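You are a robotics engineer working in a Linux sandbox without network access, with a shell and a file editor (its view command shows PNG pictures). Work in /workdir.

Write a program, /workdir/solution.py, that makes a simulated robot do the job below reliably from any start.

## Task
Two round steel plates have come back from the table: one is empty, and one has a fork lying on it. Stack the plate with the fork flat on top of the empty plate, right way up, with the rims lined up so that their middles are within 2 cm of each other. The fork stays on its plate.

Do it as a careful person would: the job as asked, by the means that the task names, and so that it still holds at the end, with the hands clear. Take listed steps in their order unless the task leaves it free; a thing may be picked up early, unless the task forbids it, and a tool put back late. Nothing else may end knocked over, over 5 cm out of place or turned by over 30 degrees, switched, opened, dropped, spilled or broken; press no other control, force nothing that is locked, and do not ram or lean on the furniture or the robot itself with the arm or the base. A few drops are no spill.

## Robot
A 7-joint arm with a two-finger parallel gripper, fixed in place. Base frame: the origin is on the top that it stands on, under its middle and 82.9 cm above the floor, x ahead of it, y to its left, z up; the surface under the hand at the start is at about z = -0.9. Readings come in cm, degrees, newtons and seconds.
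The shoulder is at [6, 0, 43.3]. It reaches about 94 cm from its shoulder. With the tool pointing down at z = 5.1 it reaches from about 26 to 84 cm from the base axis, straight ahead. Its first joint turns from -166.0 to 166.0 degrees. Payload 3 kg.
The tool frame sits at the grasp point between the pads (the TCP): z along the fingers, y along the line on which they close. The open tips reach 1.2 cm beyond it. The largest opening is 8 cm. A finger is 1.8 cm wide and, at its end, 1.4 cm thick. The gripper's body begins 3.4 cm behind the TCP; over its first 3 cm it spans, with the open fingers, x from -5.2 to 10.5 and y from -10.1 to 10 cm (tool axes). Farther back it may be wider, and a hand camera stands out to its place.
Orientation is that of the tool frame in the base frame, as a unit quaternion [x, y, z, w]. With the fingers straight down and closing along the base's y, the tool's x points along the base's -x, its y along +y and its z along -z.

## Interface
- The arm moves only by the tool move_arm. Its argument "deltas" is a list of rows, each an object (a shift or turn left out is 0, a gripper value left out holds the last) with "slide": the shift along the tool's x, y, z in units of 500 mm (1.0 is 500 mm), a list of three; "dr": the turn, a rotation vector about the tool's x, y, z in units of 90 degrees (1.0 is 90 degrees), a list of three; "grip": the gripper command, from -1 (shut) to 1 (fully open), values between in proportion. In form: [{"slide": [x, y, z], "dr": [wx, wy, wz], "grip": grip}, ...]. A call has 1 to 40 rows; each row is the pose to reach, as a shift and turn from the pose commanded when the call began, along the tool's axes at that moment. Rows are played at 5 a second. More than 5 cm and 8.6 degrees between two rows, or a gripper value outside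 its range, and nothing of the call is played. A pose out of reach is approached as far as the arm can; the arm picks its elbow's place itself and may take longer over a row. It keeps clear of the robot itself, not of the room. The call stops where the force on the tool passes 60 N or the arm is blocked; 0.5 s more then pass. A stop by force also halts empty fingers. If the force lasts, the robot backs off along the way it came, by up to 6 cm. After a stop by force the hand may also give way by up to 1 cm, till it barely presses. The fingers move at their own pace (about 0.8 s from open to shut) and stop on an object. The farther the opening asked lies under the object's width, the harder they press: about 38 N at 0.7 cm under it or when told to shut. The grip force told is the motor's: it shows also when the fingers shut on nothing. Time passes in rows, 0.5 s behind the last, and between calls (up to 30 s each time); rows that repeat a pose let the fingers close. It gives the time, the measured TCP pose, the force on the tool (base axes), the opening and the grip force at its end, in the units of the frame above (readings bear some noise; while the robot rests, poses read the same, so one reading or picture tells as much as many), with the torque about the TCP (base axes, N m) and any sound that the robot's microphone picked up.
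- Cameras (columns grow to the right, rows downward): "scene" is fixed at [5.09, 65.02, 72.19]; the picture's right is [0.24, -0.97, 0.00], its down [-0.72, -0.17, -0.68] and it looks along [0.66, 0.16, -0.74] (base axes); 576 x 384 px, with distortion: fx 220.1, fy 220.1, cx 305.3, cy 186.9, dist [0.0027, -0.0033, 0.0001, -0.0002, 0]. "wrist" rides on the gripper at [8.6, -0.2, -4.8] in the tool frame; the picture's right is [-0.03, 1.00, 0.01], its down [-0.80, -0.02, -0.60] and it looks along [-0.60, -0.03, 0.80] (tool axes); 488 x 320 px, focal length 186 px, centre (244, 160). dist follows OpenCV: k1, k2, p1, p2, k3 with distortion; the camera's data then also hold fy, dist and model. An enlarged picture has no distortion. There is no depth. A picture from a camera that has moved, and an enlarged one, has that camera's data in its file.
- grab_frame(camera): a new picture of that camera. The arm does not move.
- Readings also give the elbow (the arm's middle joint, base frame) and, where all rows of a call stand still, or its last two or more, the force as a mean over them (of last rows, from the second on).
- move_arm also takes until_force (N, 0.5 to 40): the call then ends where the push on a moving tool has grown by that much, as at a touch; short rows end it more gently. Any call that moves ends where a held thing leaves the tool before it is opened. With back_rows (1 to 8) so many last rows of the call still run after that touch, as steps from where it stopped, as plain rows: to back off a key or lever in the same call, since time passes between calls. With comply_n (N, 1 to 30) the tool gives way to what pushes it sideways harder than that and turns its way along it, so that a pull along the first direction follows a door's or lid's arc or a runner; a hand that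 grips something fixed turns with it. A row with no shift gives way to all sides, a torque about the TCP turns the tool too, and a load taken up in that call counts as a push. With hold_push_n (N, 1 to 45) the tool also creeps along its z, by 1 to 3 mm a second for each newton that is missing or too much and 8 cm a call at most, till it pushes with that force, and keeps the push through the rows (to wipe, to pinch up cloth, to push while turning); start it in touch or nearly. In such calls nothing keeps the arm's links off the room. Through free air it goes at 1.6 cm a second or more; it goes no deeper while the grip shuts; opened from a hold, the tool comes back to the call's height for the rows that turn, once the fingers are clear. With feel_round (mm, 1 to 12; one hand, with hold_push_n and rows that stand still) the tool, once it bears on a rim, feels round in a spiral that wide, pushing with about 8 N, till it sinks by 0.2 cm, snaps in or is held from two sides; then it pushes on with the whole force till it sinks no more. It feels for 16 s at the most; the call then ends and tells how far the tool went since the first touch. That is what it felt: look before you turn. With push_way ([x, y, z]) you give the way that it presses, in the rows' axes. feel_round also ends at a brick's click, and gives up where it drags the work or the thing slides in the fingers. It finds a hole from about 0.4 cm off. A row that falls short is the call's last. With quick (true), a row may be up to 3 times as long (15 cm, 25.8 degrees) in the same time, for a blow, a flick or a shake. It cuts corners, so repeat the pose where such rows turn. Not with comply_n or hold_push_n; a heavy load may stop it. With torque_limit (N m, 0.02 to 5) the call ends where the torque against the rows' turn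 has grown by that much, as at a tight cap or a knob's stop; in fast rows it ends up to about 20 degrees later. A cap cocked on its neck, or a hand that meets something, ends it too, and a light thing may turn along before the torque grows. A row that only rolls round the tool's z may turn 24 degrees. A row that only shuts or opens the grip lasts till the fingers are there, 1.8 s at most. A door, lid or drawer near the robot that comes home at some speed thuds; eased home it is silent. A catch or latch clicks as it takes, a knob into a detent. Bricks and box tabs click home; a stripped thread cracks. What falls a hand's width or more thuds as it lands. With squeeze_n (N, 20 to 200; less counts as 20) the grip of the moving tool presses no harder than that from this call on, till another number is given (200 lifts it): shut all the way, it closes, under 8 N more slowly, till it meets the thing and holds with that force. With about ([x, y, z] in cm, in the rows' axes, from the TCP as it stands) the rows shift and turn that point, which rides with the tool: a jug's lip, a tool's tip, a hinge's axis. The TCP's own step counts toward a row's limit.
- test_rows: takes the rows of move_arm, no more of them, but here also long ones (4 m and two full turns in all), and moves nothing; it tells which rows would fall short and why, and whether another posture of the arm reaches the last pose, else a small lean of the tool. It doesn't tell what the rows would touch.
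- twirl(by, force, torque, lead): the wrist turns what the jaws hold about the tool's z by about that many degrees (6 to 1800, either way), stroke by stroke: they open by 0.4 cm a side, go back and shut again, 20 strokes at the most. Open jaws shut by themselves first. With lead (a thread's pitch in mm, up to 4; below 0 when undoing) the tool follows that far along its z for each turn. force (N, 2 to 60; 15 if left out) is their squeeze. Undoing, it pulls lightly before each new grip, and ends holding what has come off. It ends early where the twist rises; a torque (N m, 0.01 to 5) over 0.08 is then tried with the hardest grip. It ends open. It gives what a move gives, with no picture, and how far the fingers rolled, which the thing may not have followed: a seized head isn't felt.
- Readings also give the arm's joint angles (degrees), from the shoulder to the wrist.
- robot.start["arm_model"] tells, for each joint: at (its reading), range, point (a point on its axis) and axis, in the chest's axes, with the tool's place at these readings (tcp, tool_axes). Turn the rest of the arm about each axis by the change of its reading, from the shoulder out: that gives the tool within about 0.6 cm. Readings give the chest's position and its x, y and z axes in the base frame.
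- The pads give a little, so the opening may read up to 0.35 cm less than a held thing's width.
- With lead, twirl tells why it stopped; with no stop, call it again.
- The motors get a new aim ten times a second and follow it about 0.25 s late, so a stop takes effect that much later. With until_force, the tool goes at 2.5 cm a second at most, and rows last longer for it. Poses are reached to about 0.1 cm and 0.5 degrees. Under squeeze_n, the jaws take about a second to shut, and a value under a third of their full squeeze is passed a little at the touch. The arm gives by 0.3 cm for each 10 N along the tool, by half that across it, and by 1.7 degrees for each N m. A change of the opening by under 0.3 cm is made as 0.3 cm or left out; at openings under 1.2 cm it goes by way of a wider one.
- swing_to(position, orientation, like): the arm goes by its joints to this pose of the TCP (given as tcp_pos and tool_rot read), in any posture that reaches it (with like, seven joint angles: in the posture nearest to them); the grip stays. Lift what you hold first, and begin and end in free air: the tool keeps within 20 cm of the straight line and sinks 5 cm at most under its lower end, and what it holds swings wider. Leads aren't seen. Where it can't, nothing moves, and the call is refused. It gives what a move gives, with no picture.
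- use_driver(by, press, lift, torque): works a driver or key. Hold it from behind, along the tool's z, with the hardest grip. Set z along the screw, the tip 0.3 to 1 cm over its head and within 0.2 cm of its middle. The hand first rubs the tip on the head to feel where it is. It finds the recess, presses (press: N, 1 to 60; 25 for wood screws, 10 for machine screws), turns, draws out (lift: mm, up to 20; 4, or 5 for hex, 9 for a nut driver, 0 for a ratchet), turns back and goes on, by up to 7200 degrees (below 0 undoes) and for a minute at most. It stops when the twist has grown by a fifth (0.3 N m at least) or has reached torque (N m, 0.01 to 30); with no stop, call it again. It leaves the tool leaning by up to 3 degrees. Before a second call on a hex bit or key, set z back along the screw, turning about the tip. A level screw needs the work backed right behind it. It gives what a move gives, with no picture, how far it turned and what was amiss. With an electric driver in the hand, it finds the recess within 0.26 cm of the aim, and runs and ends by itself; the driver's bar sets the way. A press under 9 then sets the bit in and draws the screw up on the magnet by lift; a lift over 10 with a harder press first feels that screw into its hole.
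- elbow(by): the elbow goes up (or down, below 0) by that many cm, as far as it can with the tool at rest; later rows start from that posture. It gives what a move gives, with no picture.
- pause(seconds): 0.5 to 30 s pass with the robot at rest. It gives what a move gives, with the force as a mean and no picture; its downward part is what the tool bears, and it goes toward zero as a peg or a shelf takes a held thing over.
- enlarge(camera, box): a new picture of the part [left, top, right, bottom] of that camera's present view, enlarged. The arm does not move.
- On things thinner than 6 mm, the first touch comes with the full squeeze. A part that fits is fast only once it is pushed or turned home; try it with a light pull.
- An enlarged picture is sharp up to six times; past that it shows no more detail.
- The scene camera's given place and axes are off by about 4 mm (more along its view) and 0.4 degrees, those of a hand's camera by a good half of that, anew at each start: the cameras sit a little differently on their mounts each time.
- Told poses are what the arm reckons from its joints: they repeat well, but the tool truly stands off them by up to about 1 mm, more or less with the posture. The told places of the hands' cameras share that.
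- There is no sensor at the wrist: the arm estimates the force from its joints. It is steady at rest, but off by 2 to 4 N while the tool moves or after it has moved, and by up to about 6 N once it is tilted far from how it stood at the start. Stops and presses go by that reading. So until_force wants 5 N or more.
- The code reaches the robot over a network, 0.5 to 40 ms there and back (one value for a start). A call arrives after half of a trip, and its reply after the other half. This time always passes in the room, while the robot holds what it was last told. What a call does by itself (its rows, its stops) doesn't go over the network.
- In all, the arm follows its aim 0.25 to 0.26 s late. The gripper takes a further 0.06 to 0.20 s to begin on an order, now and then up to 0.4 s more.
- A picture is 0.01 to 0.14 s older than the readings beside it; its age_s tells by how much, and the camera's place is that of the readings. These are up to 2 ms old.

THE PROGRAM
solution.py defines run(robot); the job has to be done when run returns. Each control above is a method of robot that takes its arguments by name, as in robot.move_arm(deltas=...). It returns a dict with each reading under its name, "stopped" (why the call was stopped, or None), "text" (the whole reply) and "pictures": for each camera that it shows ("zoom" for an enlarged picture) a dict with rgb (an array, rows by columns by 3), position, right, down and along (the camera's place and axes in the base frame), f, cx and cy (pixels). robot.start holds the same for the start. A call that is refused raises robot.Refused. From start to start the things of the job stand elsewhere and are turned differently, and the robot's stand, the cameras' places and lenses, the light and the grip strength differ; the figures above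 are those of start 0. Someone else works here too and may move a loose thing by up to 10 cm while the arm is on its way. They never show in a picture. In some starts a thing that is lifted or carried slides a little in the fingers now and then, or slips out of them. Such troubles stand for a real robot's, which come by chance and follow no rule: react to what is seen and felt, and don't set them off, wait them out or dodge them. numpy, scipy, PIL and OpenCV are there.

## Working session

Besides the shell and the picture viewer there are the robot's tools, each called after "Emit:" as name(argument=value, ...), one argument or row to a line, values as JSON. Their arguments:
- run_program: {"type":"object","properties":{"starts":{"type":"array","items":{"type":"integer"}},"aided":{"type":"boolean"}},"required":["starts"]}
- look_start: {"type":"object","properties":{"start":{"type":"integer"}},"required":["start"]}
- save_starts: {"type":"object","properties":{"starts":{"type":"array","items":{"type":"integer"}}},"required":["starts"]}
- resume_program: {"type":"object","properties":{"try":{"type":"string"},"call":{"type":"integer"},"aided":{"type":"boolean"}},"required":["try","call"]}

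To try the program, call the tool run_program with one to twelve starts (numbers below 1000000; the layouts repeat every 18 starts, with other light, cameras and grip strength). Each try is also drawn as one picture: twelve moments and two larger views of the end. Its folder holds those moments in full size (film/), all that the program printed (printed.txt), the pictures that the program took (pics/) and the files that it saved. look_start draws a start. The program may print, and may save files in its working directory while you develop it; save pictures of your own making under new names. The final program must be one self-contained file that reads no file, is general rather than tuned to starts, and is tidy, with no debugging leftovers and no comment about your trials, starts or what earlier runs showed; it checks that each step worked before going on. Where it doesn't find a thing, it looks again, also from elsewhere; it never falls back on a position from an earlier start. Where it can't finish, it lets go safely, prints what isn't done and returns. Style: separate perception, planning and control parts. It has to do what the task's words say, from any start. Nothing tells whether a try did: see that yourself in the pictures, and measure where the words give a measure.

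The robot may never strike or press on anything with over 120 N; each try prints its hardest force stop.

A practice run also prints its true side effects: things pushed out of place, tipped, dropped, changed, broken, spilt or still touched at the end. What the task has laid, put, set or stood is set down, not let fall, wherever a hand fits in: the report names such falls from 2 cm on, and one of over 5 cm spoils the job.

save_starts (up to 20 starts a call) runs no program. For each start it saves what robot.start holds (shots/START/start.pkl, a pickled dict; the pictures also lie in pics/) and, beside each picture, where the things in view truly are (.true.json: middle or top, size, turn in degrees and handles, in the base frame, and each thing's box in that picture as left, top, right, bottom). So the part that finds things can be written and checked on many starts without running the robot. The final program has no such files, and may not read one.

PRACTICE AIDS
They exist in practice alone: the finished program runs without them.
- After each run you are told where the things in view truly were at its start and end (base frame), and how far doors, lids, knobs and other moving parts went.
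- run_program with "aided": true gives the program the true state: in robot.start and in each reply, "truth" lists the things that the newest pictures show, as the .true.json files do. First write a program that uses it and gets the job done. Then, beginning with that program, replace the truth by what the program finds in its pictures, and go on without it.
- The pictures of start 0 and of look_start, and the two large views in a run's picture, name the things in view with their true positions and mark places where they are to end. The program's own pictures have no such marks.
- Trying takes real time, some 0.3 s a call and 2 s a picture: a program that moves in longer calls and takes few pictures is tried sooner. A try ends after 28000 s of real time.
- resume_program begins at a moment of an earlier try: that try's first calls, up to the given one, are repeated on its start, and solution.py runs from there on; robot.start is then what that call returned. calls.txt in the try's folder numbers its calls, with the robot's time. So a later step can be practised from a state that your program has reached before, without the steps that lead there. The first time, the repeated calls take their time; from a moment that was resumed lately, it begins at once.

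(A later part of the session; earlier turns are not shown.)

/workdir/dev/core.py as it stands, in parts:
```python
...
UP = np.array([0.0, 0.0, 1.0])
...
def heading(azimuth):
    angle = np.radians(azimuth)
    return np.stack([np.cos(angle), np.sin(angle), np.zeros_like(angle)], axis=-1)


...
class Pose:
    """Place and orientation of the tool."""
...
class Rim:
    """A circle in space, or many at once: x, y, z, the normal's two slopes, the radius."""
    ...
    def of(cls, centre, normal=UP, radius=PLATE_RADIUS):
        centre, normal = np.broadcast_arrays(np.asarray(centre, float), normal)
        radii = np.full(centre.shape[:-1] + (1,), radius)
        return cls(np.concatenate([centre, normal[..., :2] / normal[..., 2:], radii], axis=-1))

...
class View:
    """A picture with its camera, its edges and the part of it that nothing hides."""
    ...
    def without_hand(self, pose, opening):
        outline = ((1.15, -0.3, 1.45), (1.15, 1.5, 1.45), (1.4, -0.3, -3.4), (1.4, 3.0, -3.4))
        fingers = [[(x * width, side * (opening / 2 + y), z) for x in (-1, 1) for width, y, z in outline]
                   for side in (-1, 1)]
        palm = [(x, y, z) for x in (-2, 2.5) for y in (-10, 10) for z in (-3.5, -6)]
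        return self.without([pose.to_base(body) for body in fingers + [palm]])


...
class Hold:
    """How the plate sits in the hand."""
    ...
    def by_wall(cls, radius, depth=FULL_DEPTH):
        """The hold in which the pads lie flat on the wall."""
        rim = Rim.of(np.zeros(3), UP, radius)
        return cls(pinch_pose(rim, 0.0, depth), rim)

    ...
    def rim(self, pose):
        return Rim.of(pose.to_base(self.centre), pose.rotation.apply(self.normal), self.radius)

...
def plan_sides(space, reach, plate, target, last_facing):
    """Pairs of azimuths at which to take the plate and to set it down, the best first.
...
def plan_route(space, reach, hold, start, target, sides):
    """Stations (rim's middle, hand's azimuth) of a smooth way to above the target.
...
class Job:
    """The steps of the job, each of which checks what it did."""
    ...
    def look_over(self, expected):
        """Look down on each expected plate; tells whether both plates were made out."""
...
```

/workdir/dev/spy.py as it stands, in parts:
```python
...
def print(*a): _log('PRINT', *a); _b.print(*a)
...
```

```bash
cd /workdir/dev && grep -h -E "plan_sides|plan_route|note_touch" ../runs/035_start13[024]/log.txt | cut -c1-190; cat > rp.py <<'E'
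import pickle,sys,numpy as np
from core import *
np.set_printoptions(precision=1,suppress=True,linewidth=200)
def load(run):
    d=pickle.load(open(f'/workdir/runs/{run}/data.pkl','rb'))
    P=[p for p in d['P'] if 'look_over' in p['who']][:6]
    class R: start=d['start']; Refused=KeyError
    j=Job(R); it=iter(P)
    def look():
        p=next(it); s=p['state']; return View(p['pic']).without_hand(Pose(s['tcp_pos'],Rotation.from_quat(s['tool_rot'])),s['opening'])
    j.arm.look=look; j.travel=lambda p:0; j.arm.raise_elbow=lambda:0; j.arm.set_opening=lambda w:0
    T=P[-1]['T']
    j.look_over([Rim.of(np.add(T[k]['centre'],[0,0,1.2])) for k in 'ab'])
    return j
def draw(j,route=None):
    s=j.space; h=(s.distances==0).sum(axis=2)
    im=np.zeros(h.shape+(3,),np.uint8); im[s.insets>0]=70
    im[h>0]=cv2.applyColorMap(np.uint8(np.clip(h*20,0,255)),cv2.COLORMAP_JET)[h>0]
    K=4; im=cv2.resize(im,None,fx=K,fy=K,interpolation=0); px=lambda p:tuple(int(v) for v in ((p-s.origin)[[1,0]]+.5)*K)
    for r in(j.plate.rim,j.target): cv2.circle(im,px(r.centre),int(12.5*K),(255,255,255),1)
    for c,a in route or []: cv2.line(im,px(c),px(c+12.5*heading(a)),(0,255,0),1)
    return im[45*K:150*K,40*K:125*K]
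if __name__=='__main__':
    I=[]
    for r in sys.argv[1:]:
        j=load(r); sides=plan_sides(j.space,j.reach,j.plate,j.target,None)
        route=plan_route(j.space,j.reach,Hold.by_wall(12.55),j.plate.rim.centre+1.9*UP,j.target,sides[0]); print(r,np.array(sides[:3]).ravel(),route[0][0])
        I.append(draw(j,route)); pickle.dump((j.space,j.reach,j.plate,j.target),open(f'/tmp/{r}.pkl','wb'))
    cv2.imwrite('view.png',np.hstack(I))
E
python3 rp.py 035_start130 030_start50
```

```text
## plan_sides 0.0s [122.36 174.4  117.36 174.4 ]
## note_touch 0.0s deeper -0.28 grip 36 erra [1.53 0.87 0.16] tilt 0.6/0 r 12.55
## plan_route 0.5s [[30.0, 23.0, 9.0, 114.0], [40.0, 34.0, 9.0, 119.0], [58.0, 39.0, 9.0, 131.0], [71.0, 39.0, 9.0, 150.0], [68.0, 35.0, 9.0, 174.0]]
## plan_sides 0.0s [120.01 133.18 115.01 133.18]
## note_touch 0.0s deeper 0.19 grip 37 erra [0.39 0.28 0.05] tilt 0.2/0 r 12.56
## plan_route 0.2s [[29.0, 23.0, 4.0, 116.0], [39.0, 33.0, 6.0, 120.0], [49.0, 40.0, 6.0, 125.0], [59.0, 42.0, 6.0, 129.0], [67.0, 40.0, 6.0, 133.0]]
## plan_sides 0.0s [149.73 149.93 154.73 149.93]
## note_touch 0.0s deeper -0.65 grip 29 erra [0.3  0.59 0.2 ] tilt 0.4/0 r 12.57
## plan_route 0.2s [[38.0, 32.0, 4.0, 148.0], [42.0, 45.0, 4.0, 149.0], [54.0, 52.0, 6.0, 149.0], [69.0, 51.0, 6.0, 149.0], [78.0, 41.0, 6.0, 150.0]]
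## plan_sides 0.0s [151.24 149.93 146.24 149.93]
## plan_route 0.2s [[38.0, 33.0, 4.0, 146.0], [42.0, 45.0, 4.0, 147.0], [55.0, 52.0, 6.0, 148.0], [69.0, 51.0, 6.0, 149.0], [78.0, 41.0, 6.0, 150.0]]
035_start130 [122.4 174.4 117.4 174.4 112.4 174.4] [31.5 23.2  9. ]
030_start50 [146.7 215.6 151.7 215.6 141.7 215.6] [53.1  5.5  9.1]
```

View /workdir/dev/view.png

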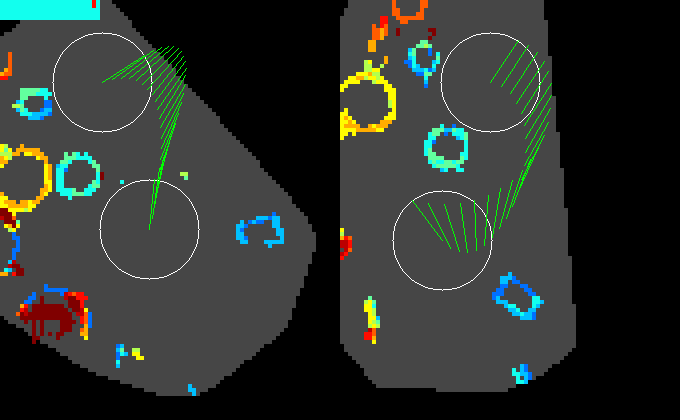

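```bash
cd /workdir && wc -l dev/core.py && sed -n 1,480p dev/core.py
```

```text
1412 dev/core.py
"""Stack the steel plate that carries a fork on the empty one.

The plates are found as circles in space whose outlines match the edges in
several pictures; the things around them come from stereo with the hand camera.
The hand pinches the plate's wall, carries it low and level round the clutter,
lines the two rims up by sight, seats the plate by touch and checks the result.

Lengths are in cm and angles in degrees, in the base frame unless said otherwise.
"""
import copy
from collections import namedtuple
from contextlib import suppress
from itertools import product

import cv2
import numpy as np
from scipy import ndimage
from scipy.spatial.transform import Rotation

# The things of the job. The radius and the rim's height only seed the search.
PLATE_RADIUS = 12.5
PLATE_HEIGHT = 2.45
FOOT_INSET = 0.8            # the wall's foot lies this far inside the rim
FLOOR_DEPTH = 2.0           # the floor's edge shows this far under the rim
FLOOR_INSET = 1.1           # and this far inside it
BEAD = 0.08                 # half the thickness of the rim's edge
RIM_Z = 2.0
FORK_LENGTH = 19.0
FORK_DEPTH = 1.6            # the finger tips go this far under the rim to take the fork's neck
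FORK_OPENING = 3.2

# The grip on the wall.
LEAN = 20.0                 # the tool leans out this far to lie along the wall
PINCH_INSET = 0.25          # the wall's middle lies this far inside the rim
FULL_DEPTH = 0.74           # of the TCP under the rim: the outer finger, nearly shut, meets the counter
LEAST_DEPTH = -0.85
TIP = 1.2                   # the fingers reach this far beyond the TCP
OPENING = 2.2
NARROW_OPENING = 1.25
RELEASE_OPENING = 1.7
WALL_IN_GRIP = (0.1, 0.9)   # openings that mean a wall is between the pads
MOST_SAG = 6.5              # a plate that has turned farther in the fingers goes on turning
TOUCH = 6.0                 # N

# Heights of the carried plate over where a plate stands on the counter.
LOW_LIFT = 1.9
PASS_LIFT = 4.3
HOVER_LIFT = 3.5
SLIDE_LIFT = 2.8
SEAT_LIFT = 1.7

# Steps into the lower plate: shift toward the hand, height over the seat, dip of the far edge.
FAR_EDGE_FIRST = ((0.7, 1.7, 3.0), (0.7, 0.8, 3.0), (0.0, 0.55, 3.0), (-0.1, 0.35, 1.0), (0.0, 0.2, 0.0), (0.0, -0.05, 0.0))
OVER_NEAR_RIM = ((0.7, 0.6, 0.0), (0.4, 0.3, 0.0), (0.2, 0.0, 0.0))

# What counts as done.
FLAT_WITHIN = 3.0
CENTRED_WITHIN = 1.2
FORK_WITHIN = 1.5
FORK_TURN_WITHIN = 15.0
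ATTEMPTS = 12

# The robot: its mounting slab (lower and upper corner) and its hand (tool frame).
MOUNT = np.array([[-21.0, -15.0, 5.5], [15.5, 22.5, 10.5]])
CAMERA_ON_TOOL = np.array([8.6, 0.0, -4.8])
BODY_POINTS = np.array(
    [(x, y, -3.4) for x in (-5.2, -1.8, 1.8, 5.2) for y in np.linspace(-10.2, 10.2, 7)]
    + [(x, y, -3.4) for x in (8.0, 11.0) for y in (-2.2, 2.2)]
    + list(product((-7.0, 7.0), (-7.0, 7.0), (-15.0, -24.0))))
HAND_POINTS = np.vstack([BODY_POINTS, (0.0, 2.6, TIP), (0.0, 3.5, -1.0)])
MIDDLE_ROLL = 135.0         # of the tool's y from the arm's bearing, halfway between the wrist's stops
MOST_ROLL = 160.0
TRAVEL_Z = 30.0

UP = np.array([0.0, 0.0, 1.0])


class Setback(Exception):
    """A step did not work; the job goes on from a new look."""


class Sag(Setback):
    """The fingers still hold the plate's wall, but cannot keep the plate level."""


# ---------------------------------------------------------------- geometry

def unit(vectors):
    vectors = np.asarray(vectors, float)
    return vectors / np.maximum(np.linalg.norm(vectors, axis=-1, keepdims=True), 1e-9)


def heading(azimuth):
    angle = np.radians(azimuth)
    return np.stack([np.cos(angle), np.sin(angle), np.zeros_like(angle)], axis=-1)


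def azimuth_of(vector):
    return float(np.degrees(np.arctan2(vector[1], vector[0])))


def wrapped(angle):
    return (angle + 180) % 360 - 180


def level_distance(a, b):
    return np.linalg.norm((np.asarray(a) - np.asarray(b))[..., :2], axis=-1)


def turn_about(axis, degrees):
    return Rotation.from_rotvec(unit(axis) * degrees, degrees=True)


def tip_corners(opening):
    return np.array([(x * 0.9, y * (opening / 2 + 1.4), TIP) for x in (-1, 1) for y in (-1, 1)])


class Pose:
    """Place and orientation of the tool."""

    def __init__(self, position, rotation):
        self.position = np.asarray(position, float)
        self.rotation = rotation

    @property
    def axis(self):
        return self.rotation.apply([0.0, 0.0, 1.0])

    def to_base(self, points):
        return self.rotation.apply(points) + self.position

    def to_tool(self, points):
        return self.rotation.inv().apply(np.asarray(points) - self.position)

    def shifted(self, shift):
        return Pose(self.position + shift, self.rotation)

    def swung(self, angle):
        return Pose(self.position, turn_about(UP, angle) * self.rotation)

    def backed(self, distance):
        return self.shifted(-distance * self.axis)

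    def turn_to(self, other):
        return (self.rotation.inv() * other.rotation).as_rotvec(degrees=True)

    def toward(self, other, part):
        turn = Rotation.from_rotvec(self.turn_to(other) * part, degrees=True)
        return Pose(self.position + (other.position - self.position) * part, self.rotation * turn)


class Rim:
    """A circle in space, or many at once: x, y, z, the normal's two slopes, the radius."""

    def __init__(self, numbers):
        self.numbers = np.array(numbers, float)
        self.centre = self.numbers[..., :3]
        self.radius = self.numbers[..., 5]
        slopes = self.numbers[..., 3:5]
        self.normal = unit(np.concatenate([slopes, np.ones_like(slopes[..., :1])], axis=-1))

    @classmethod
    def of(cls, centre, normal=UP, radius=PLATE_RADIUS):
        centre, normal = np.broadcast_arrays(np.asarray(centre, float), normal)
        radii = np.full(centre.shape[:-1] + (1,), radius)
        return cls(np.concatenate([centre, normal[..., :2] / normal[..., 2:], radii], axis=-1))

    @property
    def tilt(self):
        return np.degrees(np.arccos(self.normal[..., 2]))

    def points(self, angles=np.linspace(0, 2 * np.pi, 120, endpoint=False)):
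        first = unit(np.cross([0.0, 1.0, 0.0], self.normal))[..., None, :]
        second = np.cross(self.normal[..., None, :], first)
        ring = first * np.cos(angles)[:, None] + second * np.sin(angles)[:, None]
        return self.centre[..., None, :] + self.radius[..., None, None] * ring

    def shifted(self, shift):
        return Rim.of(self.centre + shift, self.normal, self.radius)

    def lowered(self, depth, inset):
        return Rim.of(self.centre - depth * self.normal, self.normal, self.radius - inset)

    def foot(self):
        """The circle on which the plate's wall stands."""
        return self.lowered(PLATE_HEIGHT, FOOT_INSET)

    def floor(self):
        """The edge of the plate's floor, as seen from inside."""
        return self.lowered(FLOOR_DEPTH, FLOOR_INSET)


# -------------------------------------------------------------- perception

EDGE = 0.02     # least change of relative brightness per pixel at an edge
FIXED = 0.002   # a spread that holds a figure as it is
BLOOM = 0.75    # pixels by which a bright outline looks too wide
DICE = np.random.default_rng(0)

Fit = namedtuple("Fit", "rim score seen")
Fork = namedtuple("Fork", "score middle azimuth")
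Plate = namedtuple("Plate", "rim fork")


def sample(image, pixels, mode=cv2.INTER_LINEAR):
    grid = np.clip(pixels, -9, 9999).astype(np.float32).reshape(-1, pixels.shape[-2], 2)
    return cv2.remap(image, grid, None, mode).reshape(pixels.shape[:-1] + image.shape[2:])


class View:
    """A picture with its camera, its edges and the part of it that nothing hides."""

    def __init__(self, picture):
        self.position = np.asarray(picture["position"], float)
        self.axes = np.array([picture[name] for name in ("right", "down", "along")], float)
        self.focal = np.array([picture["f"], picture.get("fy", picture["f"])], float)
        self.middle = np.array([picture["cx"], picture["cy"]], float) - 0.5
        self.grey = np.asarray(picture["rgb"], np.float32).mean(axis=2)
        if picture.get("dist") is not None:
            lens = np.vstack([np.c_[np.diag(self.focal), self.middle], UP])
            self.grey = cv2.undistort(self.grey, lens, np.asarray(picture["dist"], float))
        smooth = cv2.GaussianBlur(self.grey, (0, 0), 0.8)
        slope = np.dstack([cv2.Scharr(smooth, -1, 1, 0), cv2.Scharr(smooth, -1, 0, 1)]) / 32
        self.slope = slope / (cv2.GaussianBlur(self.grey, (0, 0), 6.0) + 25)[..., None]
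        self.usable = np.zeros(self.grey.shape, np.uint8)
        self.usable[2:-2, 2:-2] = 1

    def project(self, points):
        local = (np.asarray(points) - self.position) @ self.axes.T
        return local[..., :2] / np.maximum(local[..., 2:], 0.3) * self.focal + self.middle

    def on_plane(self, pixels, z):
        rays = (pixels - self.middle) / self.focal @ self.axes[:2] + self.axes[2]
        reach = (z - self.position[2]) / np.minimum(rays[..., 2], -1e-3)
        return self.position + rays * reach[..., None]

    def sees(self, pixels):
        return sample(self.usable, pixels, cv2.INTER_NEAREST) > 0

    def without(self, bodies, margin=0):
        """This view less the pixels that the convex bodies (sets of points) cover."""
        hidden = np.zeros_like(self.usable)
        for points in bodies:
            cv2.fillPoly(hidden, [cv2.convexHull(np.round(self.project(points)).astype(np.int32))], 1)
        view = copy.copy(self)
        view.usable = self.usable * (1 - cv2.dilate(hidden, np.ones((2 * margin + 1,) * 2)))
        return view

    def without_plate(self, rim, margin=3):
        return self.without([np.vstack([rim.points(), rim.foot().points()])], margin)

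    def without_hand(self, pose, opening):
        outline = ((1.15, -0.3, 1.45), (1.15, 1.5, 1.45), (1.4, -0.3, -3.4), (1.4, 3.0, -3.4))
        fingers = [[(x * width, side * (opening / 2 + y), z) for x in (-1, 1) for width, y, z in outline]
                   for side in (-1, 1)]
        palm = [(x, y, z) for x in (-2, 2.5) for y in (-10, 10) for z in (-3.5, -6)]
        return self.without([pose.to_base(body) for body in fingers + [palm]])


def rim_outline(view, rim, angles):
    """Pixels on the outer contour of a rim, and the contour's outward normals."""
    points = rim.points(angles)
    along = rim.points(angles + 0.01) - points
    points = points + BEAD * unit(np.cross(points - view.position, along))
    pixels = view.project(points)
    tangents = unit(view.project(points + along) - pixels)
    normals = np.stack([-tangents[..., 1], tangents[..., 0]], axis=-1)
    return pixels + BLOOM * normals, normals


def spread_angles(view, rim, count):
    """Angles round a rim, denser where it is near the camera."""
    angles = np.linspace(0, 2 * np.pi, 361)
    rays = unit(rim.points(angles) - view.position)
    length = np.r_[0, np.cumsum(np.linalg.norm(np.diff(rays, axis=0), axis=1) ** 0.6)]
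    return np.interp(np.linspace(0, length[-1], count, endpoint=False), length, angles)


def trace_edge(view, pixels, normals, window):
    """How far along each normal the picture turns darker, and how clearly (0 to 1)."""
    steps = np.arange(-window - 1, window + 1.01, 0.5)
    lines = pixels[:, None] + normals[:, None] * steps[:, None]
    slope = sample(view.slope, lines, cv2.INTER_CUBIC)
    fall = -(slope * normals[:, None]).sum(axis=-1)
    before, here, after = fall[:, :-2], fall[:, 1:-1], fall[:, 2:]
    peak = (here > before) & (here >= after) & (here > EDGE) & view.sees(lines)[:, 1:-1]
    peak &= here > 0.85 * np.linalg.norm(slope[:, 1:-1], axis=-1)
    merit = np.where(peak, here * np.exp(-0.7 * (steps[1:-1] / window) ** 2), 0)
    best = np.arange(len(pixels)), merit.argmax(axis=1)
    bend = np.minimum(before[best] - 2 * here[best] + after[best], -1e-6)
    shift = steps[best[1] + 1] + 0.25 * (before[best] - after[best]) / bend
    return shift * peak[best], np.minimum(here[best] / (3 * EDGE), 1) * peak[best]


def judge_rim(views, rim):
    """The share of the rim's visible outline that lies on edges, and the share that is visible."""
    hits, seen = [], []
    for view in views:
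        pixels, normals = rim_outline(view, rim, spread_angles(view, rim, 160))
        shift, clarity = trace_edge(view, pixels, normals, 2)
        seen.append(view.sees(pixels))
        hits.append(clarity * np.exp(-0.5 * (shift / 0.8) ** 2) * seen[-1])
    return Fit(rim, np.sum(hits) / max(np.sum(seen), 1), np.mean(seen))


def fit_rim(views, rim, prior, windows=(6, 3, 2, 1.5)):
    """Pull a rim onto the edges near it; prior gives further misfits for rims."""
    nudges = np.vstack([np.zeros(6), np.eye(6) * 1e-4])
    angles = [spread_angles(view, rim, 160) for view in views]
    for window in windows:
        edges = []
        for view, angle in zip(views, angles):
            pixels, normals = rim_outline(view, rim, angle)
            shift, clarity = trace_edge(view, pixels, normals, window)
            edges.append((pixels + normals * shift[:, None], normals, clarity))
        for scale in (window, window / 2, window / 3):
            nudged = Rim(rim.numbers + nudges)
            misfits = [prior(nudged)]
            for view, angle, (edge, normals, clarity) in zip(views, angles, edges):
                miss = ((rim_outline(view, nudged, angle)[0] - edge) * normals).sum(axis=-1)
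                misfits.append(miss * np.sqrt(clarity) / (1 + (miss[0] / scale) ** 2))
            misfits = np.hstack(misfits)
            step = np.linalg.lstsq((misfits[1:] - misfits[0]).T / 1e-4, misfits[0], rcond=None)[0]
            rim = Rim(rim.numbers - step)
    return judge_rim(views, rim)


def near(rim, place, height, tilt, radius):
    """A prior that keeps a rim near this one, within about the given spreads."""
    spread = np.array([place, place, height, np.radians(tilt), np.radians(tilt), radius])
    return lambda rims: (rims.numbers - rim.numbers) / spread


def rough_scores(view, rims):
    """How well each of many rims runs along edges, forgiving a few pixels."""
    size = np.linalg.norm(view.slope, axis=2)
    gain = view.usable / np.maximum(size, 3 * EDGE)
    layers = []
    for way in heading(np.arange(12) * 30.0)[:, :2].astype(np.float32):
        fall = np.maximum(-view.slope @ way - 0.8 * size, 0) * gain
        layers.append(cv2.GaussianBlur(cv2.dilate(fall, np.ones((3, 3))), (0, 0), 2.0) * view.usable)
    pixels, normals = rim_outline(view, rims, spread_angles(view, Rim(rims.numbers.mean(axis=0)), 90))
    ways = np.round(np.arctan2(normals[..., 1], normals[..., 0]) * 6 / np.pi).astype(int) % 12
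    pixels = np.clip(np.round(pixels), 0, np.array(view.grey.shape[::-1]) - 1).astype(int)
    return np.array(layers)[ways, pixels[..., 1], pixels[..., 0]].mean(axis=-1)


def likely_fits(views, guesses, prior):
    """The fits that grow from the most promising of many guesses."""
    scores = sum(rough_scores(view, guesses) for view in views)
    return [fit_rim(views, Rim(guesses.numbers[k]), prior) for k in np.argsort(-scores)[:10]]


def fits_near(views, rim, place, height, tilt, radius):
    """Likely fits within about the given spreads of this rim."""
    spread = np.array([place, place, height, np.radians(tilt), np.radians(tilt), radius])
    scatter = DICE.normal(size=(2000, 6)) * np.linspace(0, 1.3, 2000)[:, None] ** 0.5
    return likely_fits(views, Rim(rim.numbers + scatter * spread), near(rim, place, height, tilt, radius))


def search_near(views, rim, *spreads):
    return max(fits_near(views, rim, *spreads), key=lambda fit: fit.score * fit.seen)


def spot_rims(view, z=RIM_Z):
    """Level, bright, plate-sized circles in one picture, the clearest first."""
    slope = (view.slope * 1000).astype(np.int16)
    edges = cv2.Canny(slope[..., 0].copy(), slope[..., 1].copy(), 30, 70, L2gradient=True)
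    rows, columns = np.nonzero(edges * view.usable)
    pixels = np.c_[columns, rows].astype(float)
    points = view.on_plane(pixels, z)
    ahead = view.on_plane(pixels + unit(view.slope[rows, columns])[:, ::-1] * [0.1, -0.1], z)
    middles = points + PLATE_RADIUS * np.cross(unit(ahead - points), UP)
    bins = np.arange(-120.5, 121)
    votes = np.histogram2d(middles[:, 0], middles[:, 1], [bins, bins],
                           weights=np.linalg.norm(points - view.position, axis=1))[0]
    votes = ndimage.gaussian_filter(votes, 1.0) - ndimage.gaussian_filter(votes, 3.0)
    peaks = np.argwhere((votes == ndimage.maximum_filter(votes, 5)) & (votes > 0))
    guesses = [Rim.of([*(bins[peak] + 0.5), z]) for peak in peaks[np.argsort(-votes[tuple(peaks.T)])[:10]]]
    fits = [fit_rim([view], guess, near(guess, 2, 0.5, 0.6, 0.1)) for guess in guesses]
    return sorted((fit for fit in fits if fit.seen > 0.3), key=lambda fit: -fit.score)


def agreed_places(views):
    """Places where two viewpoints agree on a plate, and those that one alone suggests."""
    sightings = [(view, fit.rim.centre) for view in reversed(views)
                 for fit in spot_rims(view) if fit.score > 0.65]
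    agreed, suggested = [], []
    for view, place in sightings:
        backed = any(level_distance(place, other) < 3 and np.linalg.norm(view.position - witness.position) > 10
                     for witness, other in sightings)
        places = agreed if backed else suggested
        if all(level_distance(place, known) > PLATE_RADIUS for known in places):
            places.append(place)
    return agreed, suggested


def plate_likeness(views, fit):
    """A rim's score, raised where a floor shows under it; this tells a rim from the floor's own edge."""
    floor = fit.rim.floor()
    return fit.score + 0.7 * fit_rim(views, floor, near(floor, 0.02, 0.1, 0.1, 0.1), windows=(2, 1.5)).score


def could_be_plate(fit):
    rim = fit.rim
    return (fit.score > 0.5 and fit.seen > 0.25 and abs(rim.radius / PLATE_RADIUS - 1) < 0.13 and rim.tilt < 18
            and -3 < rim.centre[2] - RIM_Z < 6 and np.linalg.norm(rim.centre) < 110)


def search_plate(views, rim, place, height, tilt, radius):
    """The most plate-like rim within about the given spreads of this one, sought by itself and by its floor."""
    fits = fits_near(views, rim, place, height, tilt, radius)
    floors = fits + fits_near(views, rim.floor(), place, height, tilt, max(radius, 0.1))
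    for floor in sorted(floors, key=lambda fit: -fit.score)[:5]:
        outer = floor.rim.lowered(-FLOOR_DEPTH, -FLOOR_INSET)
        outer = Rim.of(outer.centre, outer.normal, np.clip(outer.radius, rim.radius - 5 * radius, rim.radius + 5 * radius))
        fits.append(fit_rim(views, outer, near(outer, 0.05, 0.2, 0.2, radius), windows=(2, 2, 1.5)))
    return max(fits, key=lambda fit: plate_likeness(views, fit) * np.sqrt(fit.seen))


def measure_plates(views, expected, radius_spread):
    """Up to two plates in these views, with what shows of a fork on each."""
    seeds = list(expected)
    for view in views:
        for fit in spot_rims(view)[:3]:
            if fit.score > 0.35 and all(level_distance(fit.rim.centre, seed.centre) > 1.5 for seed in seeds):
                seeds.append(Rim.of(fit.rim.centre, UP, expected[0].radius))
    fits = [search_plate(views, seed, 0.8, 0.8, 5, radius_spread) for seed in seeds]
    fits = [search_plate(views, fit.rim, 0.4, 0.5, 2, radius_spread) for fit in fits]
    rims, rest = [], views
    while len(rims) < 2:
        good = [fit for fit in fits if could_be_plate(fit) and plate_likeness(rest, fit) > 0.8]
        if not good:
            break
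        rims.append(max(good, key=lambda fit: plate_likeness(rest, fit) * np.sqrt(fit.seen)).rim)
        rest = [view.without_plate(rims[-1]) for view in rest]
        fits = [fit_rim(rest, fit.rim, near(fit.rim, 1, 1, 4, radius_spread), windows=(3, 2, 1.5)) for fit in fits
                if level_distance(fit.rim.centre, rims[-1].centre) > 3]
    plates = []
    for rim in sorted(rims, key=lambda rim: -rim.centre[2]):
        plates.append(Plate(rim, find_fork(views, rim)))
        views = [view.without_plate(rim) for view in views]
    return plates


def find_fork(views, rim):
    """The fork-long streak of fine detail on a plate that stays put between views."""
    cell, half = 0.2, 60
    x, y = np.meshgrid(*[np.arange(-half, half + 1) * cell] * 2)
    slopes = rim.numbers[3:5]
    floor = rim.centre + np.dstack([x, y, -0.6 * FLOOR_DEPTH - x * slopes[0] - y * slopes[1]])
    layers = []
    for view in views:
        pixels = view.project(floor)
        patch = cv2.GaussianBlur(np.log(sample(view.grey, pixels) + 20), (0, 0), 0.8)
        brush = cv2.getStructuringElement(cv2.MORPH_ELLIPSE, (9, 9))
        detail = cv2.morphologyEx(patch, cv2.MORPH_CLOSE, brush) - cv2.morphologyEx(patch, cv2.MORPH_OPEN, brush)
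        inside = level_distance(view.on_plane(pixels, rim.centre[2]), rim.centre) < rim.radius - 1.5
        inside &= level_distance(view.on_plane(pixels, rim.foot().centre[2]), rim.centre) < rim.radius - 2.2
        layers.append(cv2.dilate(np.minimum(detail / 0.15, 1) * inside * view.sees(pixels), np.ones((3, 3))))
    detail = np.median(layers, axis=0).astype(np.float32)
    forks = []
    for azimuth in range(0, 180, 3):
        turned = cv2.warpAffine(detail, cv2.getRotationMatrix2D((half, half), azimuth, 1), detail.shape)
        streaks = cv2.blur(turned, (int(FORK_LENGTH / cell) | 1, 3), borderType=cv2.BORDER_CONSTANT)
        streaks = streaks - np.maximum(np.roll(streaks, 11, axis=0), np.roll(streaks, -11, axis=0))
        across, along = (np.array(np.unravel_index(streaks.argmax(), streaks.shape)) - half) * cell
        forks.append(Fork(streaks.max(), rim.centre + heading(azimuth) * along + heading(azimuth + 90) * across, azimuth))
    return max(forks, key=lambda fork: fork.score)


def shows_fork(plate):
    return plate.fork.score > 0.25


def fork_way_back(plate, first, plate_turn):
    """The shift and the turn that put the fork as it lay at first, on a plate that has since been turned."""
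    home = plate.rim.centre + turn_about(UP, plate_turn).apply(first.fork.middle - first.rim.centre)
    return home - plate.fork.middle, wrapped(2 * (first.fork.azimuth + plate_turn - plate.fork.azimuth)) / 2
```

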